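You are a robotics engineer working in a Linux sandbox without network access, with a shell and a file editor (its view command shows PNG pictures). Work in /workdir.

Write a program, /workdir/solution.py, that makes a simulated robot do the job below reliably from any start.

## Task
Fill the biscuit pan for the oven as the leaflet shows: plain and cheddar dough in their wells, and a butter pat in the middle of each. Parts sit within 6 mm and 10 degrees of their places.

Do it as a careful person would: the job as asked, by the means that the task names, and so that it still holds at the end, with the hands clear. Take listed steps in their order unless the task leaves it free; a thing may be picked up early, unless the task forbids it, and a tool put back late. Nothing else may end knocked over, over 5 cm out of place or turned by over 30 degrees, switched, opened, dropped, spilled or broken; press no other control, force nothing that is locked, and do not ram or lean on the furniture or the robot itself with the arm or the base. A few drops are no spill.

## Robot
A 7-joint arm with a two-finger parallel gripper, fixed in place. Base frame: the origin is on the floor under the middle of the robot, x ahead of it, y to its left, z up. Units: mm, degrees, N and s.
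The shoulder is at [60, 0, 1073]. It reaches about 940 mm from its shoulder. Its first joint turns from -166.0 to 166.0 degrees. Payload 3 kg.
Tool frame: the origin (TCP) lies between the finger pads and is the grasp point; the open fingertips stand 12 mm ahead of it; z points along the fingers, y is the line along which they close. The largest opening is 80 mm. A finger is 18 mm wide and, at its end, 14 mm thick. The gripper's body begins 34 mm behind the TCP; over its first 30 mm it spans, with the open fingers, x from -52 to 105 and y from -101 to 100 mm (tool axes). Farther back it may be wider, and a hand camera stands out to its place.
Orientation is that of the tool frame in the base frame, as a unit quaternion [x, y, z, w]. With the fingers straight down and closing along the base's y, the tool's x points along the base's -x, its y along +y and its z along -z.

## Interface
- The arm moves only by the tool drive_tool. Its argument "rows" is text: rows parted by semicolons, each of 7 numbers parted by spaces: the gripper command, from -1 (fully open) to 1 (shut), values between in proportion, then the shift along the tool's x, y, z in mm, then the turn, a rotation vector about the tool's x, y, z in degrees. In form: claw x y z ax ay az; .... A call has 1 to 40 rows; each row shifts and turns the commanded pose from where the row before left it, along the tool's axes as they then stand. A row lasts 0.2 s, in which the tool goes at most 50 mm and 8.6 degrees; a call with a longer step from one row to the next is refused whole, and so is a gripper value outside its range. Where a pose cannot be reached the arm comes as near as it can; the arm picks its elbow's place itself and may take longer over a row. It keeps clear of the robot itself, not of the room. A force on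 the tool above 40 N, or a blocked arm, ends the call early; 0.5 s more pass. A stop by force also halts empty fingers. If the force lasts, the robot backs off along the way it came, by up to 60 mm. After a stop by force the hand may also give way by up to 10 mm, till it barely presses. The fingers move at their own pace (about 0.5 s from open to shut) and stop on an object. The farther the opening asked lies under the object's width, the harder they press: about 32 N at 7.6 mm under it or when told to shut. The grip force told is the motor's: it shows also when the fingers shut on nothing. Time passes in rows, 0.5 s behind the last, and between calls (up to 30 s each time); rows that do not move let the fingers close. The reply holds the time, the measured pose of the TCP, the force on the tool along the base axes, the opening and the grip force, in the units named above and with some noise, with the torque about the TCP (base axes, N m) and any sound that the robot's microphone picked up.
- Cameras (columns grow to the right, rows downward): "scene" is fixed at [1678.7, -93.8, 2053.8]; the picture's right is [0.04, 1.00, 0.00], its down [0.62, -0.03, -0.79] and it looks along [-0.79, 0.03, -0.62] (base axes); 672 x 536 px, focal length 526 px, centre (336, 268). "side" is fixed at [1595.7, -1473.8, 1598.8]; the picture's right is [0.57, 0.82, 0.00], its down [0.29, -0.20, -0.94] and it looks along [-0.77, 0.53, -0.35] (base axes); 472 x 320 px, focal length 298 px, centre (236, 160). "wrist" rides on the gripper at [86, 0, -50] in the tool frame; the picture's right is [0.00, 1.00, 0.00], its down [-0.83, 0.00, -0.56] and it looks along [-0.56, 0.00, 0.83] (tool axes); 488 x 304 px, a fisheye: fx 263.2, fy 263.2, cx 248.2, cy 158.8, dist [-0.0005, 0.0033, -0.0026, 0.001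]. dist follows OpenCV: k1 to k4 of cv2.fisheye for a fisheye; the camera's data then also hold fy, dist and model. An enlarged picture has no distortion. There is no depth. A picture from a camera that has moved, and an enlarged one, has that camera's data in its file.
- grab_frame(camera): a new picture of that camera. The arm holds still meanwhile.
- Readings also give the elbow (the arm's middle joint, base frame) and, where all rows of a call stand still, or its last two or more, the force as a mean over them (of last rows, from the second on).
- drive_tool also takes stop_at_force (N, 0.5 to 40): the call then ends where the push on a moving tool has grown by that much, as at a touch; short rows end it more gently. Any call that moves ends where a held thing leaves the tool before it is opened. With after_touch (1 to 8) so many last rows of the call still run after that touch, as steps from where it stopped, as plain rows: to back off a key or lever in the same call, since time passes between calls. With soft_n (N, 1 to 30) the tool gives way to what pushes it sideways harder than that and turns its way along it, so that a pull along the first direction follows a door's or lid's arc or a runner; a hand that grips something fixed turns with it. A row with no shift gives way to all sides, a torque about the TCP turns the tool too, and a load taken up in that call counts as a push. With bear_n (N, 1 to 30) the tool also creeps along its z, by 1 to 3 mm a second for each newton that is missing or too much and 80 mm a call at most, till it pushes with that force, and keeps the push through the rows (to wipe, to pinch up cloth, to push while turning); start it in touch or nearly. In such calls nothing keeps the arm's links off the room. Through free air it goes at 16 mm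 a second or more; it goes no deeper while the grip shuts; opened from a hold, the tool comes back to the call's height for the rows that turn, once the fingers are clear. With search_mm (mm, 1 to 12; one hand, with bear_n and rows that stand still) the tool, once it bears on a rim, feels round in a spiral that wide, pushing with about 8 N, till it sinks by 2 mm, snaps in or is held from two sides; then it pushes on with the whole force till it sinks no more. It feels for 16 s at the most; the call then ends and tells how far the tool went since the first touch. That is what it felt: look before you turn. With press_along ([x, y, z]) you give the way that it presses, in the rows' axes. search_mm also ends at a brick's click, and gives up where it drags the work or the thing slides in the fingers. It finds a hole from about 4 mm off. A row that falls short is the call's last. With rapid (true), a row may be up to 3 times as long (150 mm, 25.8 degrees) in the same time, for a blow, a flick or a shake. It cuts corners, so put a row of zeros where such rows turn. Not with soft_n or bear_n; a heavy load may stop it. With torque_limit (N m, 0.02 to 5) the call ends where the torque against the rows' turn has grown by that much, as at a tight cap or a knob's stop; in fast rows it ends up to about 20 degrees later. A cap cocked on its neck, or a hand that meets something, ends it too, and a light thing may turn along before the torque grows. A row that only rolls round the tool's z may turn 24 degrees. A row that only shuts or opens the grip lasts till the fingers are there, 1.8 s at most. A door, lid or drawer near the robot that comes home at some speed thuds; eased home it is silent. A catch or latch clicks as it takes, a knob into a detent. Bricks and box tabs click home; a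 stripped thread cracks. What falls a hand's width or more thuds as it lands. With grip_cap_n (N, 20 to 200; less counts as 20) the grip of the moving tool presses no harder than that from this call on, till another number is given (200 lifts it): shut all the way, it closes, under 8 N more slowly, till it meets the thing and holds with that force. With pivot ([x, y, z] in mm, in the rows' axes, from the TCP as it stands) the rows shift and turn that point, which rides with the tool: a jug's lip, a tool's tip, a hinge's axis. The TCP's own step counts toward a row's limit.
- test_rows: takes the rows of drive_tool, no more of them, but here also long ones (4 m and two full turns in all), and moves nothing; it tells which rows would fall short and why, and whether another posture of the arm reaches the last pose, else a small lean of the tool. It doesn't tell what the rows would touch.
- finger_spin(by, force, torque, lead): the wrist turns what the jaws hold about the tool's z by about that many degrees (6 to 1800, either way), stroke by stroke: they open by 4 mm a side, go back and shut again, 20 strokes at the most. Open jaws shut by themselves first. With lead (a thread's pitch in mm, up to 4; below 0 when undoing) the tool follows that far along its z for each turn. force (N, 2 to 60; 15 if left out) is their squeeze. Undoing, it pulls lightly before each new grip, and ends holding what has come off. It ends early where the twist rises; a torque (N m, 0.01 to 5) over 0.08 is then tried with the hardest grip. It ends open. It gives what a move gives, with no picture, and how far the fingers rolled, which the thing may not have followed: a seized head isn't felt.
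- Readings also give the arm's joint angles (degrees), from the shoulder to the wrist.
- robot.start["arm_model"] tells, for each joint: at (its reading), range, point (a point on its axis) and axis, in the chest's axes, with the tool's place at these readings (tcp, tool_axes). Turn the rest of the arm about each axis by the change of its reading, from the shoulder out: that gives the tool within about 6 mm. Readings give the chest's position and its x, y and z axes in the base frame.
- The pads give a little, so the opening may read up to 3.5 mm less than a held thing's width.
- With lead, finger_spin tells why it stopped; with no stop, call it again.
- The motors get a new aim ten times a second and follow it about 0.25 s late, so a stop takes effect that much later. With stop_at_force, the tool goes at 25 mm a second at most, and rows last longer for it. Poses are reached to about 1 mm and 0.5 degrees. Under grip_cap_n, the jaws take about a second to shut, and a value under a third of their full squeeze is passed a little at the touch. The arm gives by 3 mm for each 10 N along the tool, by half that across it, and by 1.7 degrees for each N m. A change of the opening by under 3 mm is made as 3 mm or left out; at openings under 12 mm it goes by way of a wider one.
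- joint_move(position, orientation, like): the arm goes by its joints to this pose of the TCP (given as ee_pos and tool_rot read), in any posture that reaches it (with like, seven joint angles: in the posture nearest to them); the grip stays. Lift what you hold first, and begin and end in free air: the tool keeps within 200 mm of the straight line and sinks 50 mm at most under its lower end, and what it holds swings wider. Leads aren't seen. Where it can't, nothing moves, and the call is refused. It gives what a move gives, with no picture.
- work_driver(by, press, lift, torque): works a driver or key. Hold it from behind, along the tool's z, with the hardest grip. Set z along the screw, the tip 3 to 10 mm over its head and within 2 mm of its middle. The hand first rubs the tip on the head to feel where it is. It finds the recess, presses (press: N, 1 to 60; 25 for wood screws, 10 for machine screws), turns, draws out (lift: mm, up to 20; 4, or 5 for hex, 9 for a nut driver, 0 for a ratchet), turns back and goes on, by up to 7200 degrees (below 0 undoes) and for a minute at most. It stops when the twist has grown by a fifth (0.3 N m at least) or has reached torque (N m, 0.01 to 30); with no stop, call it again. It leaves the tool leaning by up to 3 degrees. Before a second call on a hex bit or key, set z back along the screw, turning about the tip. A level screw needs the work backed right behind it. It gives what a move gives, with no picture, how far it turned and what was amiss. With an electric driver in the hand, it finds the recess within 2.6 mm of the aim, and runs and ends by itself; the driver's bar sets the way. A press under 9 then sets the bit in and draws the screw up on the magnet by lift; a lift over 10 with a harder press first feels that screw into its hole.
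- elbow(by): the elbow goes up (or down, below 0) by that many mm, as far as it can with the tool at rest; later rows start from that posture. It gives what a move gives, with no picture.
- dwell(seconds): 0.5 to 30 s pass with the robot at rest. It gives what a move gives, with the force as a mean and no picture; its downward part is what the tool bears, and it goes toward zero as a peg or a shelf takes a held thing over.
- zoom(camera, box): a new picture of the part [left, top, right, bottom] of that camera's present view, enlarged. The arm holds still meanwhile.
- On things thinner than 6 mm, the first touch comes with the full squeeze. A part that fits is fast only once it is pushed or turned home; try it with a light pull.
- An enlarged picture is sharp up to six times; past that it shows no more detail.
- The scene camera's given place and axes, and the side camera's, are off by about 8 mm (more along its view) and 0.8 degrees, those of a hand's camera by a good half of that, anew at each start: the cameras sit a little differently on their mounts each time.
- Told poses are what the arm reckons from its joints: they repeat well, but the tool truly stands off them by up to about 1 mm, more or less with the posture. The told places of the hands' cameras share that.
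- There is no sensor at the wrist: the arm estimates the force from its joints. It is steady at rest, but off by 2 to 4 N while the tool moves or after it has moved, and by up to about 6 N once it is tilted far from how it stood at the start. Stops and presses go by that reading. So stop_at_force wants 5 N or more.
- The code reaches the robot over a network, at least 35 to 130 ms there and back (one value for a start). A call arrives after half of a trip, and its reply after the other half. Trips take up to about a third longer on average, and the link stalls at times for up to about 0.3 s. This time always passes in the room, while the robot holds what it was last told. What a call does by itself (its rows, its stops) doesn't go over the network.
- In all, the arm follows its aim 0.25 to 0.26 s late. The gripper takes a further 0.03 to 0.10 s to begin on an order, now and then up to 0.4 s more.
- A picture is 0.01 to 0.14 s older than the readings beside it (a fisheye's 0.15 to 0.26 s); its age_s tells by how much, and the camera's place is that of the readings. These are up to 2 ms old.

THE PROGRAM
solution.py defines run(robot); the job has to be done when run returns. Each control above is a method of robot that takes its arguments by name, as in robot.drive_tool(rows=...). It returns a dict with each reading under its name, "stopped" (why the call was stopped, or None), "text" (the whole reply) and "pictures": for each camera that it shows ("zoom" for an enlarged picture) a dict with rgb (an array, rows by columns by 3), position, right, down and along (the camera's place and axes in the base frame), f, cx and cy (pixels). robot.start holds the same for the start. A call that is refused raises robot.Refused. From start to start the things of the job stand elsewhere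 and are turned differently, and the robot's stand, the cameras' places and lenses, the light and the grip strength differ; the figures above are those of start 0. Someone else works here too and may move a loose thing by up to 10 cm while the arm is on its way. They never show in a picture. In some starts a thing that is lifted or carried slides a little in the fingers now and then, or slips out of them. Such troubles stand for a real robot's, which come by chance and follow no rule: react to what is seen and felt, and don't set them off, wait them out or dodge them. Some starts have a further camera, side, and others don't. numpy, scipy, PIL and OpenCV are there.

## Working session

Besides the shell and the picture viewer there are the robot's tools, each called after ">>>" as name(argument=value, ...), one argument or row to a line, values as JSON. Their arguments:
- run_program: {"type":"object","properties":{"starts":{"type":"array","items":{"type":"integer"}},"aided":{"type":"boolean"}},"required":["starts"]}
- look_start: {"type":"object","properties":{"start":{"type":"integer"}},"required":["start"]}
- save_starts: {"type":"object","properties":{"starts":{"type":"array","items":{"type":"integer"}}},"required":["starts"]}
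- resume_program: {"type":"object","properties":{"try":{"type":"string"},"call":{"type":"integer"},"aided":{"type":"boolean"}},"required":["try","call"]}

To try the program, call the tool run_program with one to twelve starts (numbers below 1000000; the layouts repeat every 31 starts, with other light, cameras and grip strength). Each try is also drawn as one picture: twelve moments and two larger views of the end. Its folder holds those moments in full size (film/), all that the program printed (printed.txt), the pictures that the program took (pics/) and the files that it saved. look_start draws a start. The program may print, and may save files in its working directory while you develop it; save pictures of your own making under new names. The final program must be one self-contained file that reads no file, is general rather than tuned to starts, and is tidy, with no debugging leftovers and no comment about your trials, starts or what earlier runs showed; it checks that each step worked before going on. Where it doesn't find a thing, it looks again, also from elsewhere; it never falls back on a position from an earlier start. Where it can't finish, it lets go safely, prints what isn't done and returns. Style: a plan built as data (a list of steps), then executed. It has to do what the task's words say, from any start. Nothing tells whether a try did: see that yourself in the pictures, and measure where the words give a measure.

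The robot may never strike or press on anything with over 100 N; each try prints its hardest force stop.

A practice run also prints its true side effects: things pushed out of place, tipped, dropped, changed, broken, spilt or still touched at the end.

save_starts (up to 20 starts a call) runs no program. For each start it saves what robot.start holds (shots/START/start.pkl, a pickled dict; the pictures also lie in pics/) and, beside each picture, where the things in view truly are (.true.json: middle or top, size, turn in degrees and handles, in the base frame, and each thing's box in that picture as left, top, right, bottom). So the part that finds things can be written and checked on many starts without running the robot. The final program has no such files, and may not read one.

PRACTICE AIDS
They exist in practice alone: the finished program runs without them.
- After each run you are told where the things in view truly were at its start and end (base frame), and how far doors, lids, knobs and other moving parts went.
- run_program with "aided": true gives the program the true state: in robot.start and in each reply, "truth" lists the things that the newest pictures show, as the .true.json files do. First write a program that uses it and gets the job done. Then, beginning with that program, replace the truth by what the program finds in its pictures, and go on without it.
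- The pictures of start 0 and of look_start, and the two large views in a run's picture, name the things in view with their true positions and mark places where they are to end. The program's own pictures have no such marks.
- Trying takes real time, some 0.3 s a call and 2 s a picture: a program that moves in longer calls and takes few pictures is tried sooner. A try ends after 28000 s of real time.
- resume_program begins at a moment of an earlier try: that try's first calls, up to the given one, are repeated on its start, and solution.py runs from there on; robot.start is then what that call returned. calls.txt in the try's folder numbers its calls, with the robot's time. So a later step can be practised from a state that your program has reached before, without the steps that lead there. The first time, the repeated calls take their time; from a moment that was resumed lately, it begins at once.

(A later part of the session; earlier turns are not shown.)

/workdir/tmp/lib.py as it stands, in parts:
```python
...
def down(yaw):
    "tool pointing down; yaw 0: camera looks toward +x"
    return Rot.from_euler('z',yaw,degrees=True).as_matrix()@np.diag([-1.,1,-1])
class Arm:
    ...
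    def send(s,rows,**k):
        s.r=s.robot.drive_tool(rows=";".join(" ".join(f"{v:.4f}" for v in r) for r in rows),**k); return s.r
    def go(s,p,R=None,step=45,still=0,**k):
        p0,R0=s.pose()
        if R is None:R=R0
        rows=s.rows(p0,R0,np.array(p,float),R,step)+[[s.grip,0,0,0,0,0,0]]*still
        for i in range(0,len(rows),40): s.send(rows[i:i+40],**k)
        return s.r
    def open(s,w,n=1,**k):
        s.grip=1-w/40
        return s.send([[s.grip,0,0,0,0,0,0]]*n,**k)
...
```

>>> run_program(
  starts=[1,9],
  aided=true,
)

```text
start 1: the program ran to its end; ended at 188 s after 161 calls; force stops 0; side effects: none; picture: runs/009_start1/film.png
truly, at the start (base frame, mm): cast iron biscuit pan middle [470.0, 354.0, 748.0], turned 0.0 degrees; plain dough round middle [736.0, 188.0, 762.0], turned -86.0 degrees; butter pat middle [316.0, 318.0, 746.0], turned -12.0 degrees; plain dough round middle [719.0, 343.0, 762.0], turned -127.0 degrees; butter pat middle [267.0, 411.0, 753.0], turned 1.0 degrees; cheddar dough round middle [621.0, 181.0, 762.0], turned -176.0 degrees; butter pat middle [323.0, 438.0, 753.0], turned -1.0 degrees; plain dough round middle [714.0, 428.0, 762.0], turned -27.0 degrees; butter pat middle [267.0, 465.0, 753.0], turned 2.0 degrees; cheddar dough round middle [624.0, 274.0, 762.0], turned 83.0 degrees; butter pat middle [323.0, 492.0, 753.0], turned -3.0 degrees; plain dough round middle [633.0, 380.0, 762.0], turned 73.0 degrees; butter pat middle [207.0, 518.0, 746.0], turned -63.0 degrees; cheddar dough round middle [632.0, 505.0, 762.0], turned -86.0 degrees; butter pat middle [323.0, 546.0, 753.0], turned -4.0 degrees
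truly, at the end (base frame, mm): cast iron biscuit pan middle [470.0, 354.0, 748.0], turned 0.0 degrees; plain dough round middle [473.0, 311.0, 759.0], turned -86.0 degrees; butter pat middle [315.0, 318.0, 746.0], turned 0.0 degrees; plain dough round middle [719.0, 343.0, 762.0], turned -127.0 degrees; butter pat middle [268.0, 410.0, 753.0], turned 1.0 degrees; cheddar dough round middle [621.0, 181.0, 762.0], turned -176.0 degrees; butter pat middle [324.0, 436.0, 753.0], turned -1.0 degrees; plain dough round middle [714.0, 428.0, 762.0], turned -27.0 degrees; butter pat middle [268.0, 464.0, 753.0], turned 2.0 degrees; cheddar dough round middle [624.0, 274.0, 762.0], turned 83.0 degrees; butter pat middle [324.0, 490.0, 753.0], turned -3.0 degrees; plain dough round middle [633.0, 380.0, 762.0], turned 73.0 degrees; cheddar dough round middle [632.0, 505.0, 762.0], turned -86.0 degrees; butter pat middle [324.0, 544.0, 753.0], turned -4.0 degrees; pastry board middle [677.0, 341.0, 744.0], turned 3.0 degrees; butter slab middle [296.0, 463.0, 743.0], turned 0.0 degrees
  ladder [(55.1, 0.1), (54.0, 0.0), (53.7, 1.9)]
   before release [470.8, 309.6, 775.4] 53.7 2.2 [-1.4, 1.7, 1.4]
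    []
dough [470.  309.5 764. ] -> ([470.0, 310.0, 759.0], 0, -86.0)
   ladder [(24.6, 0.0), (23.8, 0.1), (22.7, 0.0), (21.9, 0.0), (20.8, 0.1), (20.0, 0.0), (18.9, 0.0), (17.8, 0.1)]
   before release [469.9, 310.0, 790.6] 17.8 0.1 [-1.1, 1.8, 2.0]
    []
butter pat [470.  310.  781.5] -> ([339.0, 337.0, 746.0], 0, -10.0)
   ladder [(25.4, 0.0), (24.6, 0.1), (24.0, 1.5), (23.5, 2.4)]
   before release [469.3, 309.9, 798.4] 23.5 2.5 [-0.5, 2.2, -0.6]
    []
butter pat [470.  310.  789.5] -> ([469.0, 310.0, 779.0], 0, -1.0)
   ladder [(24.6, 0.0), (24.0, 0.6), (23.8, 2.5)]
   before release [469.9, 310.3, 807.9] 23.8 1.6 [0.1, 2.5, 1.7]
    []
butter pat [470.  310.  799.5] -> ([470.0, 311.0, 779.0], 0, 0.0)
   ladder [(24.6, 0.1), (24.0, 0.8), (23.5, 3.5)]
   before release [469.9, 310.2, 828.5] 23.5 2.9 [0.0, 1.4, -0.9]
    []
butter pat [470.  310.  819.5] -> ([469.0, 311.0, 779.0], 0, 0.0)
   ladder [(24.6, 0.1), (24.0, 1.6), (23.5, 2.9)]
   before release [470.3, 310.2, 859.0] 23.5 3.4 [-0.6, 2.9, 0.4]
    []
butter pat [470.  310.  849.5] -> ([471.0, 310.0, 779.0], 0, 0.0)
   ladder [(24.6, 0.0), (23.8, 2.2)]
   before release [316.0, 318.1, 755.7] 23.8 1.9 [-0.2, 2.1, 3.0]
    []
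butter pat [316. 318. 747.] -> ([315.0, 318.0, 746.0], 0, 0.0)
   ladder [(54.8, 0.0), (53.7, 1.3), (53.7, 3.2)]
   before release [470.4, 308.5, 782.5] 53.7 3.7 [-1.9, 2.4, -0.3]
    []
dough [470.  309.5 770. ] -> ([470.0, 309.0, 759.0], 0, -86.0)
   ladder [(54.8, 0.0), (53.7, 1.0), (53.7, 2.8)]
   before release [469.1, 308.9, 791.9] 53.7 2.8 [-0.4, 2.4, 1.6]
    []
dough [470.  309.5 780. ] -> ([469.0, 309.0, 759.0], 0, -86.0)
   ladder [(54.8, 0.1), (53.7, 0.9), (53.7, 2.6)]
   before release [470.5, 309.8, 802.5] 53.7 2.9 [0.3, 1.6, 1.6]
    []
dough [470.  309.5 790. ] -> ([470.0, 310.0, 759.0], 0, -86.0)
   ladder [(54.8, 0.0), (53.7, 0.0), (53.7, 3.3)]
   before release [470.4, 309.8, 817.3] 53.7 2.7 [0.0, 2.6, -0.5]
    []
dough [470.  309.5 805. ] -> ([471.0, 310.0, 759.0], 0, -86.0)
   ladder [(54.8, 0.0), (53.7, 0.9), (53.7, 2.8)]
   before release [469.8, 309.3, 832.5] 53.7 3.0 [-0.1, 1.3, 0.7]
    []
dough [470.  309.5 820. ] -> ([469.0, 309.0, 759.0], 0, -86.0)
   ladder [(54.8, 0.0), (53.7, 0.6), (53.7, 4.3)]
   before release [469.9, 309.8, 862.2] 53.7 4.2 [-0.2, 3.2, 0.1]
    []
dough [470.  309.5 850. ] -> ([473.0, 311.0, 759.0], 0, -86.0)

start 9: the program ran to its end; ended at 201 s after 169 calls; force stops 0; side effects: bp pat0 broken; picture: runs/009_start9/film.png
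truly, at the start (base frame, mm): cast iron biscuit pan middle [470.0, 355.0, 748.0], turned 0.0 degrees; plain dough round middle [565.0, 128.0, 754.0], turned -41.0 degrees; butter pat middle [296.0, 320.0, 746.0], turned -90.0 degrees; plain dough round middle [727.0, 326.0, 762.0], turned -128.0 degrees; butter pat middle [282.0, 407.0, 753.0], turned -116.0 degrees; cheddar dough round middle [729.0, 184.0, 762.0], turned 86.0 degrees; butter pat middle [323.0, 438.0, 753.0], turned -1.0 degrees; plain dough round middle [735.0, 417.0, 762.0], turned 168.0 degrees; butter pat middle [275.0, 474.0, 753.0], turned 103.0 degrees; cheddar dough round middle [634.0, 256.0, 762.0], turned -90.0 degrees; butter pat middle [323.0, 492.0, 753.0], turned -3.0 degrees; plain dough round middle [636.0, 394.0, 762.0], turned 3.0 degrees; butter pat middle [203.0, 506.0, 746.0], turned -66.0 degrees; cheddar dough round middle [644.0, 479.0, 762.0], turned 163.0 degrees; butter pat middle [323.0, 546.0, 753.0], turned -4.0 degrees; butter slab middle [295.0, 465.0, 743.0], turned 0.0 degrees
truly, at the end (base frame, mm): cast iron biscuit pan middle [470.0, 355.0, 748.0], turned 0.0 degrees; plain dough round middle [473.0, 310.0, 759.0], turned -42.0 degrees; butter pat middle [296.0, 319.0, 746.0], turned -90.0 degrees; plain dough round middle [727.0, 326.0, 762.0], turned -128.0 degrees; butter pat middle [282.0, 407.0, 753.0], turned -116.0 degrees; cheddar dough round middle [729.0, 184.0, 762.0], turned 86.0 degrees; butter pat middle [323.0, 438.0, 753.0], turned -1.0 degrees; plain dough round middle [735.0, 417.0, 762.0], turned 168.0 degrees; butter pat middle [275.0, 474.0, 753.0], turned 103.0 degrees; cheddar dough round middle [634.0, 256.0, 762.0], turned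 -90.0 degrees; butter pat middle [323.0, 492.0, 753.0], turned -3.0 degrees; plain dough round middle [636.0, 394.0, 762.0], turned 3.0 degrees; cheddar dough round middle [644.0, 479.0, 762.0], turned 163.0 degrees; butter pat middle [323.0, 546.0, 753.0], turned -4.0 degrees; pastry board middle [685.0, 325.0, 744.0], turned 2.0 degrees; butter slab middle [295.0, 465.0, 743.0], turned 0.0 degrees
470.  310.5 764. ] -> ([471.0, 309.0, 759.0], 0, -42.0)
   ladder [(24.6, 0.1), (23.8, 2.2)]
   before release [470.7, 308.6, 789.7] 23.8 2.4 [-0.7, -0.2, 1.8]
    []
butter pat [471.  309.  781.5] -> ([470.0, 308.0, 779.0], 0, -90.0)
   ladder [(24.6, 0.0), (23.8, 1.3), (23.0, 0.0), (21.8, 0.8), (21.1, 3.8)]
   before release [470.6, 308.8, 798.4] 21.1 3.9 [-0.3, 1.3, 2.7]
    []
butter pat [471.  309.  789.5] -> ([470.0, 308.0, 779.0], 0, -90.0)
   ladder [(25.4, 0.0), (24.2, 0.0), (23.0, 0.1), (22.2, 0.0), (21.4, 1.4), (18.3, 34.4)]
   before release [470.8, 308.4, 808.9] 18.3 34.6 [0.8, 0.4, 2.6]
    []
butter pat [471.  309.  799.5] -> ([472.0, 308.0, 779.0], 0, -91.0)
   ladder [(24.6, 0.1), (23.4, 0.2), (21.8, 0.1), (20.7, 1.1), (20.3, 2.2)]
   before release [471.0, 309.3, 829.1] 20.3 3.2 [-0.1, 0.9, 1.3]
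    []
butter pat [471.  309.  819.5] -> ([471.0, 309.0, 779.0], 0, -90.0)
   ladder [(25.4, 0.0), (24.2, 0.1), (22.6, 0.0), (21.8, 0.1), (20.7, 1.2), (20.3, 3.2)]
   before release [471.2, 308.7, 858.5] 20.3 2.6 [-0.5, 0.4, 1.3]
    []
butter pat [471.  309.  849.5] -> ([472.0, 308.0, 779.0], 0, -90.0)
   ladder [(25.4, 0.1), (24.2, 0.0), (23.4, 0.0), (22.6, 0.0), (21.8, 0.1), (20.7, 0.0), (17.9, 36.0)]
   before release [295.7, 319.5, 755.3] 17.9 35.2 [1.1, -0.1, 2.8]
    []
butter pat [296. 320. 747.] -> ([296.0, 319.0, 746.0], 0, -90.0)
   ladder [(55.0, 0.0), (53.8, 0.2), (53.8, 4.1)]
   before release [469.6, 309.8, 782.1] 53.8 3.8 [0.1, 0.2, 1.7]
    []
dough [470.  310.5 770. ] -> ([470.0, 309.0, 759.0], 0, -42.0)
   ladder [(54.6, 0.0), (53.8, 0.9), (53.8, 3.7)]
   before release [469.6, 310.1, 791.8] 53.8 4.5 [0.7, 1.0, 2.8]
    []
dough [470.  310.5 780. ] -> ([469.0, 310.0, 759.0], 0, -42.0)
   ladder [(54.6, 0.0), (53.8, 1.4), (53.8, 4.0)]
   before release [470.3, 310.5, 801.8] 53.8 3.8 [0.3, -0.7, 2.0]
    []
dough [470.  310.5 790. ] -> ([470.0, 310.0, 759.0], 0, -42.0)
   ladder [(54.6, 0.1), (53.8, 0.7), (53.4, 5.6)]
   before release [470.2, 310.8, 817.5] 53.4 5.5 [0.3, -0.7, 0.2]
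    []
dough [470.  310.5 805. ] -> ([470.0, 310.0, 759.0], 0, -43.0)
   ladder [(54.6, 0.1), (53.8, 1.1), (53.8, 5.4)]
   before release [470.1, 310.4, 832.0] 53.8 5.6 [-0.6, 0.5, -0.1]
    []
dough [470.  310.5 820. ] -> ([471.0, 310.0, 759.0], 0, -43.0)
   ladder [(54.6, 0.0), (53.8, 0.7), (53.8, 3.8)]
   before release [470.1, 310.4, 862.1] 53.8 4.3 [1.4, -0.8, 0.5]
    ['heard: thud']
dough [470.  310.5 850. ] -> ([473.0, 310.0, 759.0], 0, -42.0)
```

```bash
cd /workdir; head -12 runs/009_start9/printed.txt; cat tmp/lib.py > solution.py; cat >> solution.py <<'E'
def run(robot):
    a=Arm(robot)
    T=robot.start['truth']
    B=[t for t in T if 'butter pat' in t['name'] and t['tilt']==0 and abs(t['yaw'])<6]
    for mode,t in zip(('separate','joined','joined'),B):
        c=np.array(t['centre']); a.grip=1-34/40
        a.go(c+[0,0,100],down(0),still=1); a.go(c+[0,0,9],down(0),step=25,still=1)
        for rep in range(5):
            a.open(34,1); a.open(25,2); tr=[(a.r['width'],a.r['grasp_force'])]
            for i in range(2):
                o=a.r['width']
                if mode=='separate':
                    a.open(o+3,1); tr.append(a.r['width']); a.open(o-1,2)
                else:
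                    a.grip=1-(o-1)/40
                    a.send([[1-(o+3)/40,0,0,0,0,0,0]]+[[a.grip,0,0,0,0,0,0]]*2)
                tr.append((a.r['width'],a.r['grasp_force'],a.r['stopped']))
                if a.r['grasp_force']>2.5:break
            print(mode,tr)
        robot.zoom(camera='wrist',box=[190,200,310,304])
        a.open(34,1); a.go(c+[0,0,100],down(0))
E
```

```text
   ladder [(55.0, 0.0), (53.8, 0.0), (53.4, 4.6)]
   before release [470.4, 310.4, 776.4] 53.4 5.1 [-0.2, 0.3, 2.0]
    []
dough [470.  310.5 764. ] -> ([471.0, 309.0, 759.0], 0, -42.0)
   ladder [(24.6, 0.1), (23.8, 2.2)]
   before release [470.7, 308.6, 789.7] 23.8 2.4 [-0.7, -0.2, 1.8]
    []
butter pat [471.  309.  781.5] -> ([470.0, 308.0, 779.0], 0, -90.0)
   ladder [(24.6, 0.0), (23.8, 1.3), (23.0, 0.0), (21.8, 0.8), (21.1, 3.8)]
   before release [470.6, 308.8, 798.4] 21.1 3.9 [-0.3, 1.3, 2.7]
    []
butter pat [471.  309.  789.5] -> ([470.0, 308.0, 779.0], 0, -90.0)
```

View /workdir/runs/009_start9/film.png

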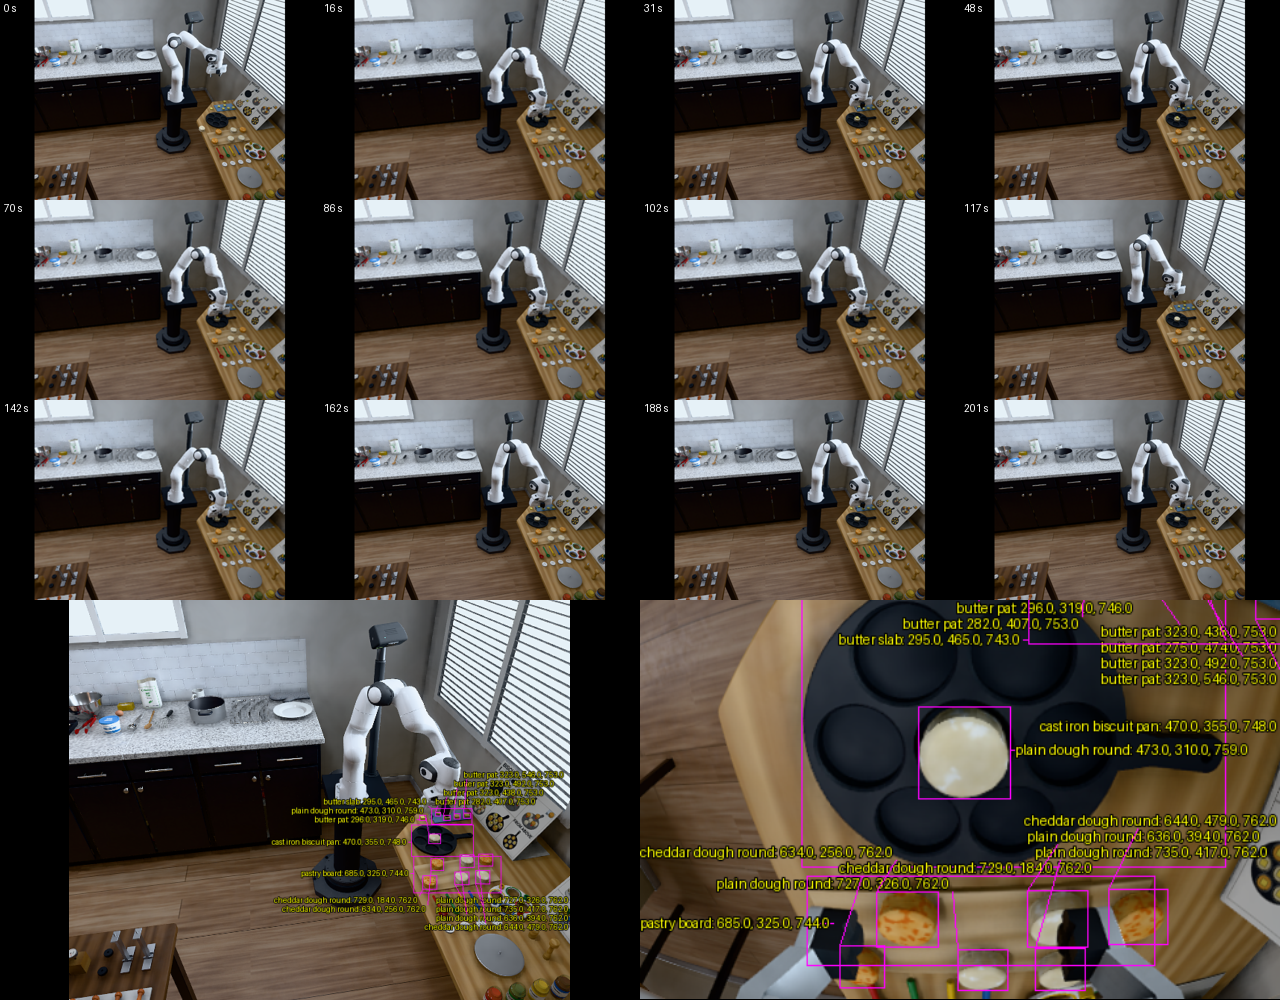

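>>> run_program(
  starts=[9,1],
  aided=true,
)

```text
start 9: the program ran to its end; ended at 94 s after 85 calls; force stops 1, the hardest at 40 N; side effects: none; picture: runs/010_start9/film.png
truly, at the start (base frame, mm): cast iron biscuit pan middle [470.0, 355.0, 748.0], turned 0.0 degrees; plain dough round middle [565.0, 128.0, 754.0], turned -41.0 degrees; butter pat middle [296.0, 320.0, 746.0], turned -90.0 degrees; plain dough round middle [727.0, 326.0, 762.0], turned -128.0 degrees; butter pat middle [282.0, 407.0, 753.0], turned -116.0 degrees; cheddar dough round middle [729.0, 184.0, 762.0], turned 86.0 degrees; butter pat middle [323.0, 438.0, 753.0], turned -1.0 degrees; plain dough round middle [735.0, 417.0, 762.0], turned 168.0 degrees; butter pat middle [275.0, 474.0, 753.0], turned 103.0 degrees; cheddar dough round middle [634.0, 256.0, 762.0], turned -90.0 degrees; butter pat middle [323.0, 492.0, 753.0], turned -3.0 degrees; plain dough round middle [636.0, 394.0, 762.0], turned 3.0 degrees; butter pat middle [203.0, 506.0, 746.0], turned -66.0 degrees; cheddar dough round middle [644.0, 479.0, 762.0], turned 163.0 degrees; butter pat middle [323.0, 546.0, 753.0], turned -4.0 degrees; butter slab middle [295.0, 465.0, 743.0], turned 0.0 degrees
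truly, at the end (base frame, mm): cast iron biscuit pan middle [470.0, 355.0, 748.0], turned 0.0 degrees; plain dough round middle [565.0, 128.0, 754.0], turned -41.0 degrees; butter pat middle [296.0, 320.0, 746.0], turned -90.0 degrees; plain dough round middle [727.0, 326.0, 762.0], turned -128.0 degrees; butter pat middle [282.0, 407.0, 753.0], turned -116.0 degrees; cheddar dough round middle [729.0, 184.0, 762.0], turned 86.0 degrees; butter pat middle [323.0, 437.0, 753.0], turned -1.0 degrees; plain dough round middle [735.0, 417.0, 762.0], turned 168.0 degrees; butter pat middle [275.0, 474.0, 753.0], turned 103.0 degrees; cheddar dough round middle [634.0, 256.0, 762.0], turned -90.0 degrees; butter pat middle [323.0, 491.0, 753.0], turned 0.0 degrees; plain dough round middle [636.0, 394.0, 762.0], turned 3.0 degrees; butter pat middle [203.0, 506.0, 746.0], turned -66.0 degrees; cheddar dough round middle [644.0, 479.0, 762.0], turned 163.0 degrees; butter pat middle [323.0, 546.0, 753.0], turned -4.0 degrees; butter slab middle [295.0, 465.0, 743.0], turned 0.0 degrees
separate [(25.0, 0.1), 27.7, (24.2, 0.4, None), 26.9, (23.4, 2.3, None)]
separate [(24.6, 0.2), 27.7, (23.8, 1.2, None), 26.9, (19.1, 27.7, 'stopped in row 2: the held thing left the tool; the commanded pose is now the measured one')]
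separate [(24.6, 0.1), 27.7, (23.8, 0.0, None), 26.5, (22.6, 0.1, None)]
separate [(24.6, 0.0), 27.7, (23.8, 0.1, None), 26.5, (22.6, 0.0, None)]
separate [(24.6, 0.1), 27.7, (23.8, 0.0, None), 26.5, (22.6, 0.1, None)]
joined [(24.6, 0.2), (23.8, 1.7, None), (23.4, 2.7, None)]
joined [(25.4, 0.0), (24.2, 0.3, None), (22.6, 8.8, None)]
joined [(24.6, 0.1), (24.2, 1.1, None), (23.4, 2.9, None)]
joined [(24.6, 0.0), (24.2, 0.0, None), (22.6, 7.7, None)]
joined [(24.6, 0.1), (24.2, 0.7, None), (23.4, 2.4, None)]
joined [(24.6, 0.0), (23.4, 0.0, None), (22.2, 0.0, None)]
joined [(25.4, 0.2), (24.6, 0.1, None), (23.4, 0.0, None)]
joined [(25.4, 0.1), (24.6, 0.1, None), (23.4, 0.0, None)]
joined [(25.4, 0.0), (24.2, 0.0, None), (23.0, 0.0, None)]
joined [(25.0, 0.1), (23.8, 0.0, None), (23.0, 0.2, None)]

start 1: the program ran to its end; ended at 106 s after 85 calls; force stops 0; side effects: none; picture: runs/010_start1/film.png
truly, at the start (base frame, mm): cast iron biscuit pan middle [470.0, 354.0, 748.0], turned 0.0 degrees; plain dough round middle [736.0, 188.0, 762.0], turned -86.0 degrees; butter pat middle [316.0, 318.0, 746.0], turned -12.0 degrees; plain dough round middle [719.0, 343.0, 762.0], turned -127.0 degrees; butter pat middle [267.0, 411.0, 753.0], turned 1.0 degrees; cheddar dough round middle [621.0, 181.0, 762.0], turned -176.0 degrees; butter pat middle [323.0, 438.0, 753.0], turned -1.0 degrees; plain dough round middle [714.0, 428.0, 762.0], turned -27.0 degrees; butter pat middle [267.0, 465.0, 753.0], turned 2.0 degrees; cheddar dough round middle [624.0, 274.0, 762.0], turned 83.0 degrees; butter pat middle [323.0, 492.0, 753.0], turned -3.0 degrees; plain dough round middle [633.0, 380.0, 762.0], turned 73.0 degrees; butter pat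 middle [207.0, 518.0, 746.0], turned -63.0 degrees; cheddar dough round middle [632.0, 505.0, 762.0], turned -86.0 degrees; butter pat middle [323.0, 546.0, 753.0], turned -4.0 degrees
truly, at the end (base frame, mm): cast iron biscuit pan middle [470.0, 354.0, 748.0], turned 0.0 degrees; plain dough round middle [736.0, 188.0, 762.0], turned -86.0 degrees; butter pat middle [316.0, 318.0, 746.0], turned -12.0 degrees; plain dough round middle [719.0, 343.0, 762.0], turned -127.0 degrees; butter pat middle [267.0, 411.0, 753.0], turned 0.0 degrees; cheddar dough round middle [621.0, 181.0, 762.0], turned -176.0 degrees; butter pat middle [323.0, 438.0, 753.0], turned 0.0 degrees; plain dough round middle [714.0, 428.0, 762.0], turned -27.0 degrees; butter pat middle [267.0, 466.0, 753.0], turned 0.0 degrees; cheddar dough round middle [624.0, 274.0, 762.0], turned 83.0 degrees; butter pat middle [323.0, 492.0, 753.0], turned -3.0 degrees; plain dough round middle [633.0, 380.0, 762.0], turned 73.0 degrees; butter pat middle [207.0, 518.0, 746.0], turned -63.0 degrees; cheddar dough round middle [632.0, 505.0, 762.0], turned -86.0 degrees; butter pat middle [323.0, 546.0, 753.0], turned -4.0 degrees; butter slab middle [295.0, 465.0, 743.0], turned 0.0 degrees
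separate [(25.4, 0.1), 28.4, (24.3, 0.2, None), 27.3, (23.8, 0.6, None)]
separate [(24.8, 0.1), 27.8, (24.0, 0.1, None), 27.0, (23.5, 2.7, None)]
separate [(24.6, 0.1), 27.5, (24.0, 1.1, None), 27.0, (23.5, 2.3, None)]
separate [(24.6, 0.1), 27.5, (24.0, 1.1, None), 27.0, (23.5, 2.2, None)]
separate [(24.6, 0.1), 27.5, (24.0, 1.3, None), 27.0, (23.5, 2.1, None)]
joined [(24.6, 0.0), (24.0, 2.2, None), (23.8, 1.9, None)]
joined [(24.6, 0.0), (24.0, 0.5, None), (23.8, 1.8, None)]
joined [(24.6, 0.1), (24.0, 0.8, None), (23.5, 2.1, None)]
joined [(24.6, 0.0), (23.8, 0.7, None), (23.5, 2.1, None)]
joined [(24.6, 0.1), (23.8, 0.0, None), (23.2, 3.9, None)]
joined [(25.4, 0.0), (24.3, 1.0, None), (24.0, 1.5, None)]
joined [(25.1, 0.1), (24.0, 1.0, None), (23.8, 2.4, None)]
joined [(24.8, 0.0), (24.3, 1.3, None), (24.0, 2.1, None)]
joined [(24.8, 0.0), (23.8, 1.5, None), (23.5, 2.8, None)]
joined [(24.6, 0.0), (24.0, 1.3, None), (23.5, 2.7, None)]
```

```bash
cd /workdir; cat tmp/lib.py > solution.py; cat >> solution.py <<'E'
def run(robot):
    a=Arm(robot)
    T=robot.start['truth']
    pan=[t for t in T if 'pan' in t['name']][0]
    B=[t for t in T if 'butter pat' in t['name'] and t['tilt']==0 and abs(t['yaw'])<6 and t['centre'][1]<pan['centre'][1]+150]
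    for cap,t in zip((20,200),B):
        c=np.array(t['centre']); a.grip=1-34/40
        a.go(c+[0,0,100],down(0),still=1,grip_cap_n=cap); a.go(c+[0,0,9],down(0),step=25,still=1)
        for w in (24,23,23,23,23,22,22,22,21,21,20):
            a.open(28,1); o=a.r['width']; t0=a.r['t']; a.open(w,1); tr=[(a.r['width'],a.r['grasp_force'])]; dt=a.r['t']-t0
            for i in range(2):
                r=robot.dwell(seconds=.5); tr.append((r['width'],r['grasp_force']))
            print(cap,o,w,round(dt,1),tr,a.r['stopped'] or '')
        a.open(34,1); a.go(c+[0,0,100],down(0))
E
```

```text
(no output)
```

>>> run_program(
  starts=[9,0,28],
  aided=true,
)

```text
start 9: the program ran to its end; ended at 99 s after 96 calls; force stops 0; side effects: none; picture: runs/011_start9/film.png
truly, at the start (base frame, mm): cast iron biscuit pan middle [470.0, 355.0, 748.0], turned 0.0 degrees; plain dough round middle [565.0, 128.0, 754.0], turned -41.0 degrees; butter pat middle [296.0, 320.0, 746.0], turned -90.0 degrees; plain dough round middle [727.0, 326.0, 762.0], turned -128.0 degrees; butter pat middle [282.0, 407.0, 753.0], turned -116.0 degrees; cheddar dough round middle [729.0, 184.0, 762.0], turned 86.0 degrees; butter pat middle [323.0, 438.0, 753.0], turned -1.0 degrees; plain dough round middle [735.0, 417.0, 762.0], turned 168.0 degrees; butter pat middle [275.0, 474.0, 753.0], turned 103.0 degrees; cheddar dough round middle [634.0, 256.0, 762.0], turned -90.0 degrees; butter pat middle [323.0, 492.0, 753.0], turned -3.0 degrees; plain dough round middle [636.0, 394.0, 762.0], turned 3.0 degrees; butter pat middle [203.0, 506.0, 746.0], turned -66.0 degrees; cheddar dough round middle [644.0, 479.0, 762.0], turned 163.0 degrees; butter pat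 middle [323.0, 546.0, 753.0], turned -4.0 degrees; butter slab middle [295.0, 465.0, 743.0], turned 0.0 degrees
truly, at the end (base frame, mm): cast iron biscuit pan middle [470.0, 355.0, 748.0], turned 0.0 degrees; plain dough round middle [565.0, 128.0, 754.0], turned -41.0 degrees; butter pat middle [296.0, 320.0, 746.0], turned -90.0 degrees; plain dough round middle [727.0, 326.0, 762.0], turned -128.0 degrees; butter pat middle [282.0, 407.0, 753.0], turned -116.0 degrees; cheddar dough round middle [729.0, 184.0, 762.0], turned 86.0 degrees; butter pat middle [323.0, 437.0, 753.0], turned 0.0 degrees; plain dough round middle [735.0, 417.0, 762.0], turned 168.0 degrees; butter pat middle [275.0, 474.0, 753.0], turned 103.0 degrees; cheddar dough round middle [634.0, 256.0, 762.0], turned -90.0 degrees; butter pat middle [323.0, 492.0, 753.0], turned 0.0 degrees; plain dough round middle [636.0, 394.0, 762.0], turned 3.0 degrees; butter pat middle [203.0, 506.0, 746.0], turned -66.0 degrees; cheddar dough round middle [644.0, 479.0, 762.0], turned 163.0 degrees; butter pat middle [323.0, 546.0, 753.0], turned -4.0 degrees; butter slab middle [295.0, 465.0, 743.0], turned 0.0 degrees
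20 28.1 24 0.9 [(24.2, 0.6), (24.2, 0.2), (24.2, 0.1)] 
20 28.1 23 1.2 [(22.6, 7.8), (22.6, 7.5), (22.6, 7.6)] 
20 27.7 23 0.9 [(23.4, 2.9), (23.4, 3.1), (23.4, 3.4)] 
20 28.5 23 0.8 [(24.6, 0.1), (24.6, 0.1), (24.6, 0.1)] 
20 28.5 23 0.9 [(23.4, 3.1), (23.4, 3.9), (23.4, 3.4)] 
20 28.5 22 1.5 [(23.0, 6.4), (23.0, 6.9), (23.0, 7.2)] 
20 28.1 22 1.0 [(22.6, 8.1), (22.6, 7.9), (22.6, 7.9)] 
20 27.7 22 0.8 [(22.6, 8.4), (22.6, 8.4), (22.6, 7.8)] 
20 27.7 21 0.9 [(22.6, 11.1), (22.6, 10.9), (22.6, 11.9)] 
20 28.5 21 1.0 [(22.6, 7.6), (22.6, 7.6), (22.6, 7.8)] 
20 27.7 20 1.0 [(22.2, 12.7), (22.2, 12.3), (22.2, 12.4)] 
200 28.5 24 0.8 [(24.2, 0.0), (24.2, 0.1), (24.2, 0.1)] 
200 28.5 23 0.9 [(22.6, 8.9), (22.6, 8.7), (22.6, 8.5)] 
200 27.7 23 0.8 [(23.4, 2.4), (23.4, 3.4), (23.4, 3.3)] 
200 28.5 23 1.1 [(22.6, 8.3), (22.6, 8.1), (22.6, 8.1)] 
200 27.7 23 0.9 [(23.4, 2.8), (23.4, 3.6), (23.4, 3.6)] 
200 28.5 22 0.8 [(22.6, 16.4), (21.8, 0.8), (21.8, 0.9)] 
200 28.1 22 0.9 [(22.2, 1.1), (22.2, 0.7), (22.2, 0.6)] 
200 28.1 22 0.8 [(22.2, 0.1), (22.2, 0.7), (22.2, 0.0)] 
200 28.1 21 1.2 [(20.7, 13.0), (20.7, 12.6), (20.7, 13.3)] stopped in row 1: the held thing left the tool; the commanded pose is now the measured one
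200 27.7 21 0.8 [(21.4, 4.1), (21.4, 3.2), (21.4, 3.8)] 
200 28.5 20 1.6 [(21.1, 5.8), (21.1, 5.6), (21.1, 5.8)]

start 0: the program ran to its end; ended at 97 s after 96 calls; force stops 0; side effects: none; picture: runs/011_start0/film.png
truly, at the start (base frame, mm): cast iron biscuit pan middle [470.0, 405.0, 748.0], turned 0.0 degrees; plain dough round middle [654.0, 262.0, 762.0], turned 87.0 degrees; butter pat middle [330.0, 363.0, 746.0], turned -176.0 degrees; plain dough round middle [724.0, 379.0, 762.0], turned -130.0 degrees; butter pat middle [267.0, 461.0, 753.0], turned 1.0 degrees; cheddar dough round middle [729.0, 258.0, 762.0], turned -12.0 degrees; butter pat middle [323.0, 488.0, 753.0], turned -1.0 degrees; plain dough round middle [724.0, 464.0, 762.0], turned -30.0 degrees; butter pat middle [267.0, 515.0, 753.0], turned 2.0 degrees; cheddar dough round middle [623.0, 346.0, 762.0], turned -175.0 degrees; butter pat middle [323.0, 542.0, 753.0], turned -3.0 degrees; plain dough round middle [639.0, 431.0, 762.0], turned -172.0 degrees; butter pat middle [267.0, 569.0, 753.0], turned 3.0 degrees; cheddar dough round middle [655.0, 555.0, 760.0], turned 105.0 degrees; butter pat middle [323.0, 596.0, 753.0], turned -4.0 degrees; butter slab middle [295.0, 515.0, 743.0], turned 0.0 degrees
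truly, at the end (base frame, mm): cast iron biscuit pan middle [470.0, 405.0, 748.0], turned 0.0 degrees; plain dough round middle [654.0, 262.0, 762.0], turned 87.0 degrees; butter pat middle [330.0, 363.0, 746.0], turned -176.0 degrees; plain dough round middle [724.0, 379.0, 762.0], turned -130.0 degrees; butter pat middle [267.0, 462.0, 753.0], turned 0.0 degrees; cheddar dough round middle [729.0, 258.0, 762.0], turned -12.0 degrees; butter pat middle [323.0, 488.0, 753.0], turned 0.0 degrees; plain dough round middle [724.0, 464.0, 762.0], turned -30.0 degrees; butter pat middle [267.0, 515.0, 753.0], turned 2.0 degrees; cheddar dough round middle [623.0, 346.0, 762.0], turned -175.0 degrees; butter pat middle [323.0, 542.0, 753.0], turned -3.0 degrees; plain dough round middle [639.0, 431.0, 762.0], turned -172.0 degrees; butter pat middle [267.0, 569.0, 753.0], turned 3.0 degrees; cheddar dough round middle [655.0, 555.0, 760.0], turned 105.0 degrees; butter pat middle [323.0, 596.0, 753.0], turned -4.0 degrees; butter slab middle [295.0, 515.0, 743.0], turned 0.0 degrees
20 28.1 24 0.9 [(24.0, 0.3), (24.0, 0.4), (24.0, 0.6)] 
20 28.1 23 0.8 [(23.6, 1.6), (23.6, 2.1), (23.6, 2.3)] 
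20 28.7 23 0.9 [(23.6, 3.1), (23.6, 2.8), (23.6, 3.4)] 
20 27.5 23 0.9 [(23.5, 3.2), (23.5, 3.1), (23.5, 3.2)] 
20 27.5 23 0.9 [(23.5, 3.9), (23.5, 3.2), (23.5, 2.9)] 
20 27.5 22 0.8 [(23.1, 5.9), (23.1, 5.6), (23.1, 5.9)] 
20 28.2 22 0.8 [(23.5, 3.9), (23.5, 4.3), (23.5, 3.8)] 
20 28.4 22 0.8 [(23.0, 11.9), (23.5, 3.9), (23.5, 4.2)] 
20 28.4 21 0.8 [(23.0, 7.6), (23.0, 7.7), (23.0, 8.2)] 
20 28.1 21 0.9 [(23.1, 5.8), (23.1, 6.1), (23.1, 5.6)] 
20 28.2 20 0.9 [(22.8, 10.5), (22.8, 10.9), (22.8, 10.1)] 
200 27.7 24 1.2 [(24.0, 1.2), (24.0, 1.4), (24.0, 0.5)] 
200 28.1 23 1.0 [(23.6, 2.5), (23.6, 2.6), (23.6, 2.2)] 
200 27.7 23 0.8 [(23.6, 3.5), (23.6, 2.9), (23.6, 2.9)] 
200 27.5 23 1.0 [(23.5, 3.0), (23.5, 3.6), (23.5, 3.2)] 
200 27.5 23 0.8 [(23.5, 3.3), (23.5, 3.0), (23.5, 3.2)] 
200 27.5 22 0.8 [(23.1, 5.7), (23.1, 5.4), (23.1, 5.6)] 
200 28.2 22 1.0 [(23.5, 3.6), (23.5, 4.1), (23.5, 4.0)] 
200 28.4 22 1.6 [(23.5, 4.5), (23.5, 4.6), (23.5, 4.7)] 
200 28.4 21 0.9 [(23.1, 5.5), (23.1, 5.7), (23.1, 5.6)] 
200 28.2 21 0.9 [(23.1, 5.9), (23.1, 6.0), (23.1, 6.0)] 
200 28.1 20 0.9 [(22.6, 12.1), (22.6, 12.1), (22.6, 11.9)]

start 28: the program ran to its end; ended at 102 s after 96 calls; force stops 0; side effects: none; picture: runs/011_start28/film.png
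truly, at the start (base frame, mm): cast iron biscuit pan middle [470.0, 355.0, 748.0], turned 0.0 degrees; plain dough round middle [630.0, 207.0, 762.0], turned 178.0 degrees; butter pat middle [323.0, 287.0, 746.0], turned -96.0 degrees; plain dough round middle [719.0, 331.0, 762.0], turned -132.0 degrees; butter pat middle [267.0, 411.0, 753.0], turned 1.0 degrees; cheddar dough round middle [714.0, 175.0, 762.0], turned 52.0 degrees; butter pat middle [323.0, 438.0, 753.0], turned -1.0 degrees; plain dough round middle [722.0, 416.0, 762.0], turned -32.0 degrees; butter pat middle [267.0, 465.0, 753.0], turned 2.0 degrees; cheddar dough round middle [634.0, 291.0, 762.0], turned 18.0 degrees; butter pat middle [323.0, 492.0, 753.0], turned -3.0 degrees; plain dough round middle [637.0, 376.0, 762.0], turned 68.0 degrees; butter pat middle [267.0, 519.0, 753.0], turned 3.0 degrees; cheddar dough round middle [640.0, 461.0, 762.0], turned 118.0 degrees; butter pat middle [339.0, 556.0, 753.0], turned 129.0 degrees
truly, at the end (base frame, mm): cast iron biscuit pan middle [470.0, 355.0, 748.0], turned 0.0 degrees; plain dough round middle [630.0, 207.0, 762.0], turned 178.0 degrees; butter pat middle [323.0, 287.0, 746.0], turned -96.0 degrees; plain dough round middle [719.0, 331.0, 762.0], turned -132.0 degrees; butter pat middle [267.0, 411.0, 753.0], turned 1.0 degrees; cheddar dough round middle [714.0, 175.0, 762.0], turned 52.0 degrees; butter pat middle [323.0, 439.0, 753.0], turned 0.0 degrees; plain dough round middle [722.0, 416.0, 762.0], turned -32.0 degrees; butter pat middle [267.0, 465.0, 753.0], turned 2.0 degrees; cheddar dough round middle [634.0, 291.0, 762.0], turned 18.0 degrees; butter pat middle [323.0, 492.0, 753.0], turned -3.0 degrees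; plain dough round middle [637.0, 376.0, 762.0], turned 68.0 degrees; butter pat middle [267.0, 519.0, 753.0], turned 3.0 degrees; cheddar dough round middle [640.0, 461.0, 762.0], turned 118.0 degrees; butter pat middle [339.0, 556.0, 753.0], turned 129.0 degrees; butter slab middle [295.0, 465.0, 743.0], turned 0.0 degrees
20 28.0 24 1.3 [(24.0, 0.9), (24.0, 0.4), (24.0, 0.2)] 
20 28.0 23 1.0 [(23.5, 2.6), (23.5, 2.2), (23.5, 1.8)] 
20 27.5 23 0.9 [(23.5, 3.7), (23.5, 3.2), (23.5, 3.1)] 
20 28.5 23 1.0 [(23.5, 3.1), (23.5, 3.3), (23.5, 3.9)] 
20 28.5 23 1.0 [(23.0, 7.7), (23.0, 7.6), (23.0, 7.8)] 
20 28.0 22 0.8 [(23.2, 4.4), (23.2, 4.8), (23.2, 4.7)] 
20 28.2 22 1.4 [(23.2, 4.6), (23.2, 4.7), (23.2, 4.6)] 
20 28.2 22 0.8 [(22.8, 13.1), (23.2, 4.2), (23.2, 4.3)] 
20 28.2 21 1.0 [(23.0, 7.9), (23.0, 8.1), (23.0, 7.9)] 
20 28.0 21 1.2 [(23.0, 8.2), (23.0, 7.4), (23.0, 8.6)] 
20 28.0 20 1.2 [(22.8, 10.6), (22.8, 10.7), (22.8, 11.0)] 
200 27.8 24 1.3 [(24.0, 1.3), (24.0, 1.2), (24.0, 1.1)] 
200 28.0 23 0.8 [(23.5, 2.0), (23.5, 2.0), (23.5, 2.1)] 
200 27.5 23 1.0 [(23.5, 3.1), (23.5, 3.5), (23.5, 3.0)] 
200 28.5 23 1.0 [(23.5, 3.2), (23.5, 3.4), (23.5, 3.1)] 
200 28.5 23 0.9 [(20.8, 27.4), (20.8, 27.6), (20.8, 27.4)] 
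200 27.8 22 0.8 [(22.5, 2.7), (22.5, 3.2), (22.5, 3.2)] 
200 27.5 22 0.8 [(22.5, 3.4), (22.5, 3.1), (22.5, 3.0)] 
200 28.5 22 1.0 [(20.2, 29.9), (20.2, 29.0), (20.2, 29.4)] 
200 28.2 21 1.0 [(22.0, 3.0), (22.0, 3.3), (22.0, 3.2)] 
200 28.0 21 0.8 [(22.0, 3.4), (22.0, 3.5), (22.0, 3.2)] 
200 28.0 20 1.0 [(21.8, 6.1), (21.8, 6.2), (21.8, 5.7)]
```

```bash
cd /workdir; cat tmp/lib.py > solution.py; cat >> solution.py <<'E'
def run(robot):
    a=Arm(robot)
    T=robot.start['truth']
    pan=[t for t in T if 'pan' in t['name']][0]
    B=[t for t in T if 'butter pat' in t['name'] and t['tilt']==0 and abs(t['yaw'])<6 and t['centre'][1]<pan['centre'][1]+150]
    D=[t for t in T if 'dough' in t['name']]
    def iso(t): return min(np.hypot(*(np.array(t['centre'])-u['centre'])[:2]) for u in D if u is not t)
    d=max([t for t in D if t['tilt']==0 and np.hypot(t['centre'][0]-60,t['centre'][1])<760],key=iso)
    for W,t,dz in ((24,B[0],9),(54,d,12)):
        c=np.array(t['centre']); a.grip=1-(W+10)/40
        a.go(c+[0,0,100],down(0),still=1,grip_cap_n=20); a.go(c+[0,0,dz],down(0),step=25,still=1)
        a.open(W+1,1)
        out=[]
        for i in range(30):
            o=a.r['width']; a.open(o+5,1); o1=a.r['width']; a.open(o1-2.6,1); o2=a.r['width']; a.open(o2-2.6,1)
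            f=a.r['grasp_force']; r=robot.dwell(seconds=.5)
            out.append(f"{o1},{o2},{a.r['width']}:{f}/{r['grasp_force']}")
        print(' '.join(out))
        a.open(W+10,1); a.go(c+[0,0,100],down(0))
E
```

```text
(no output)
```

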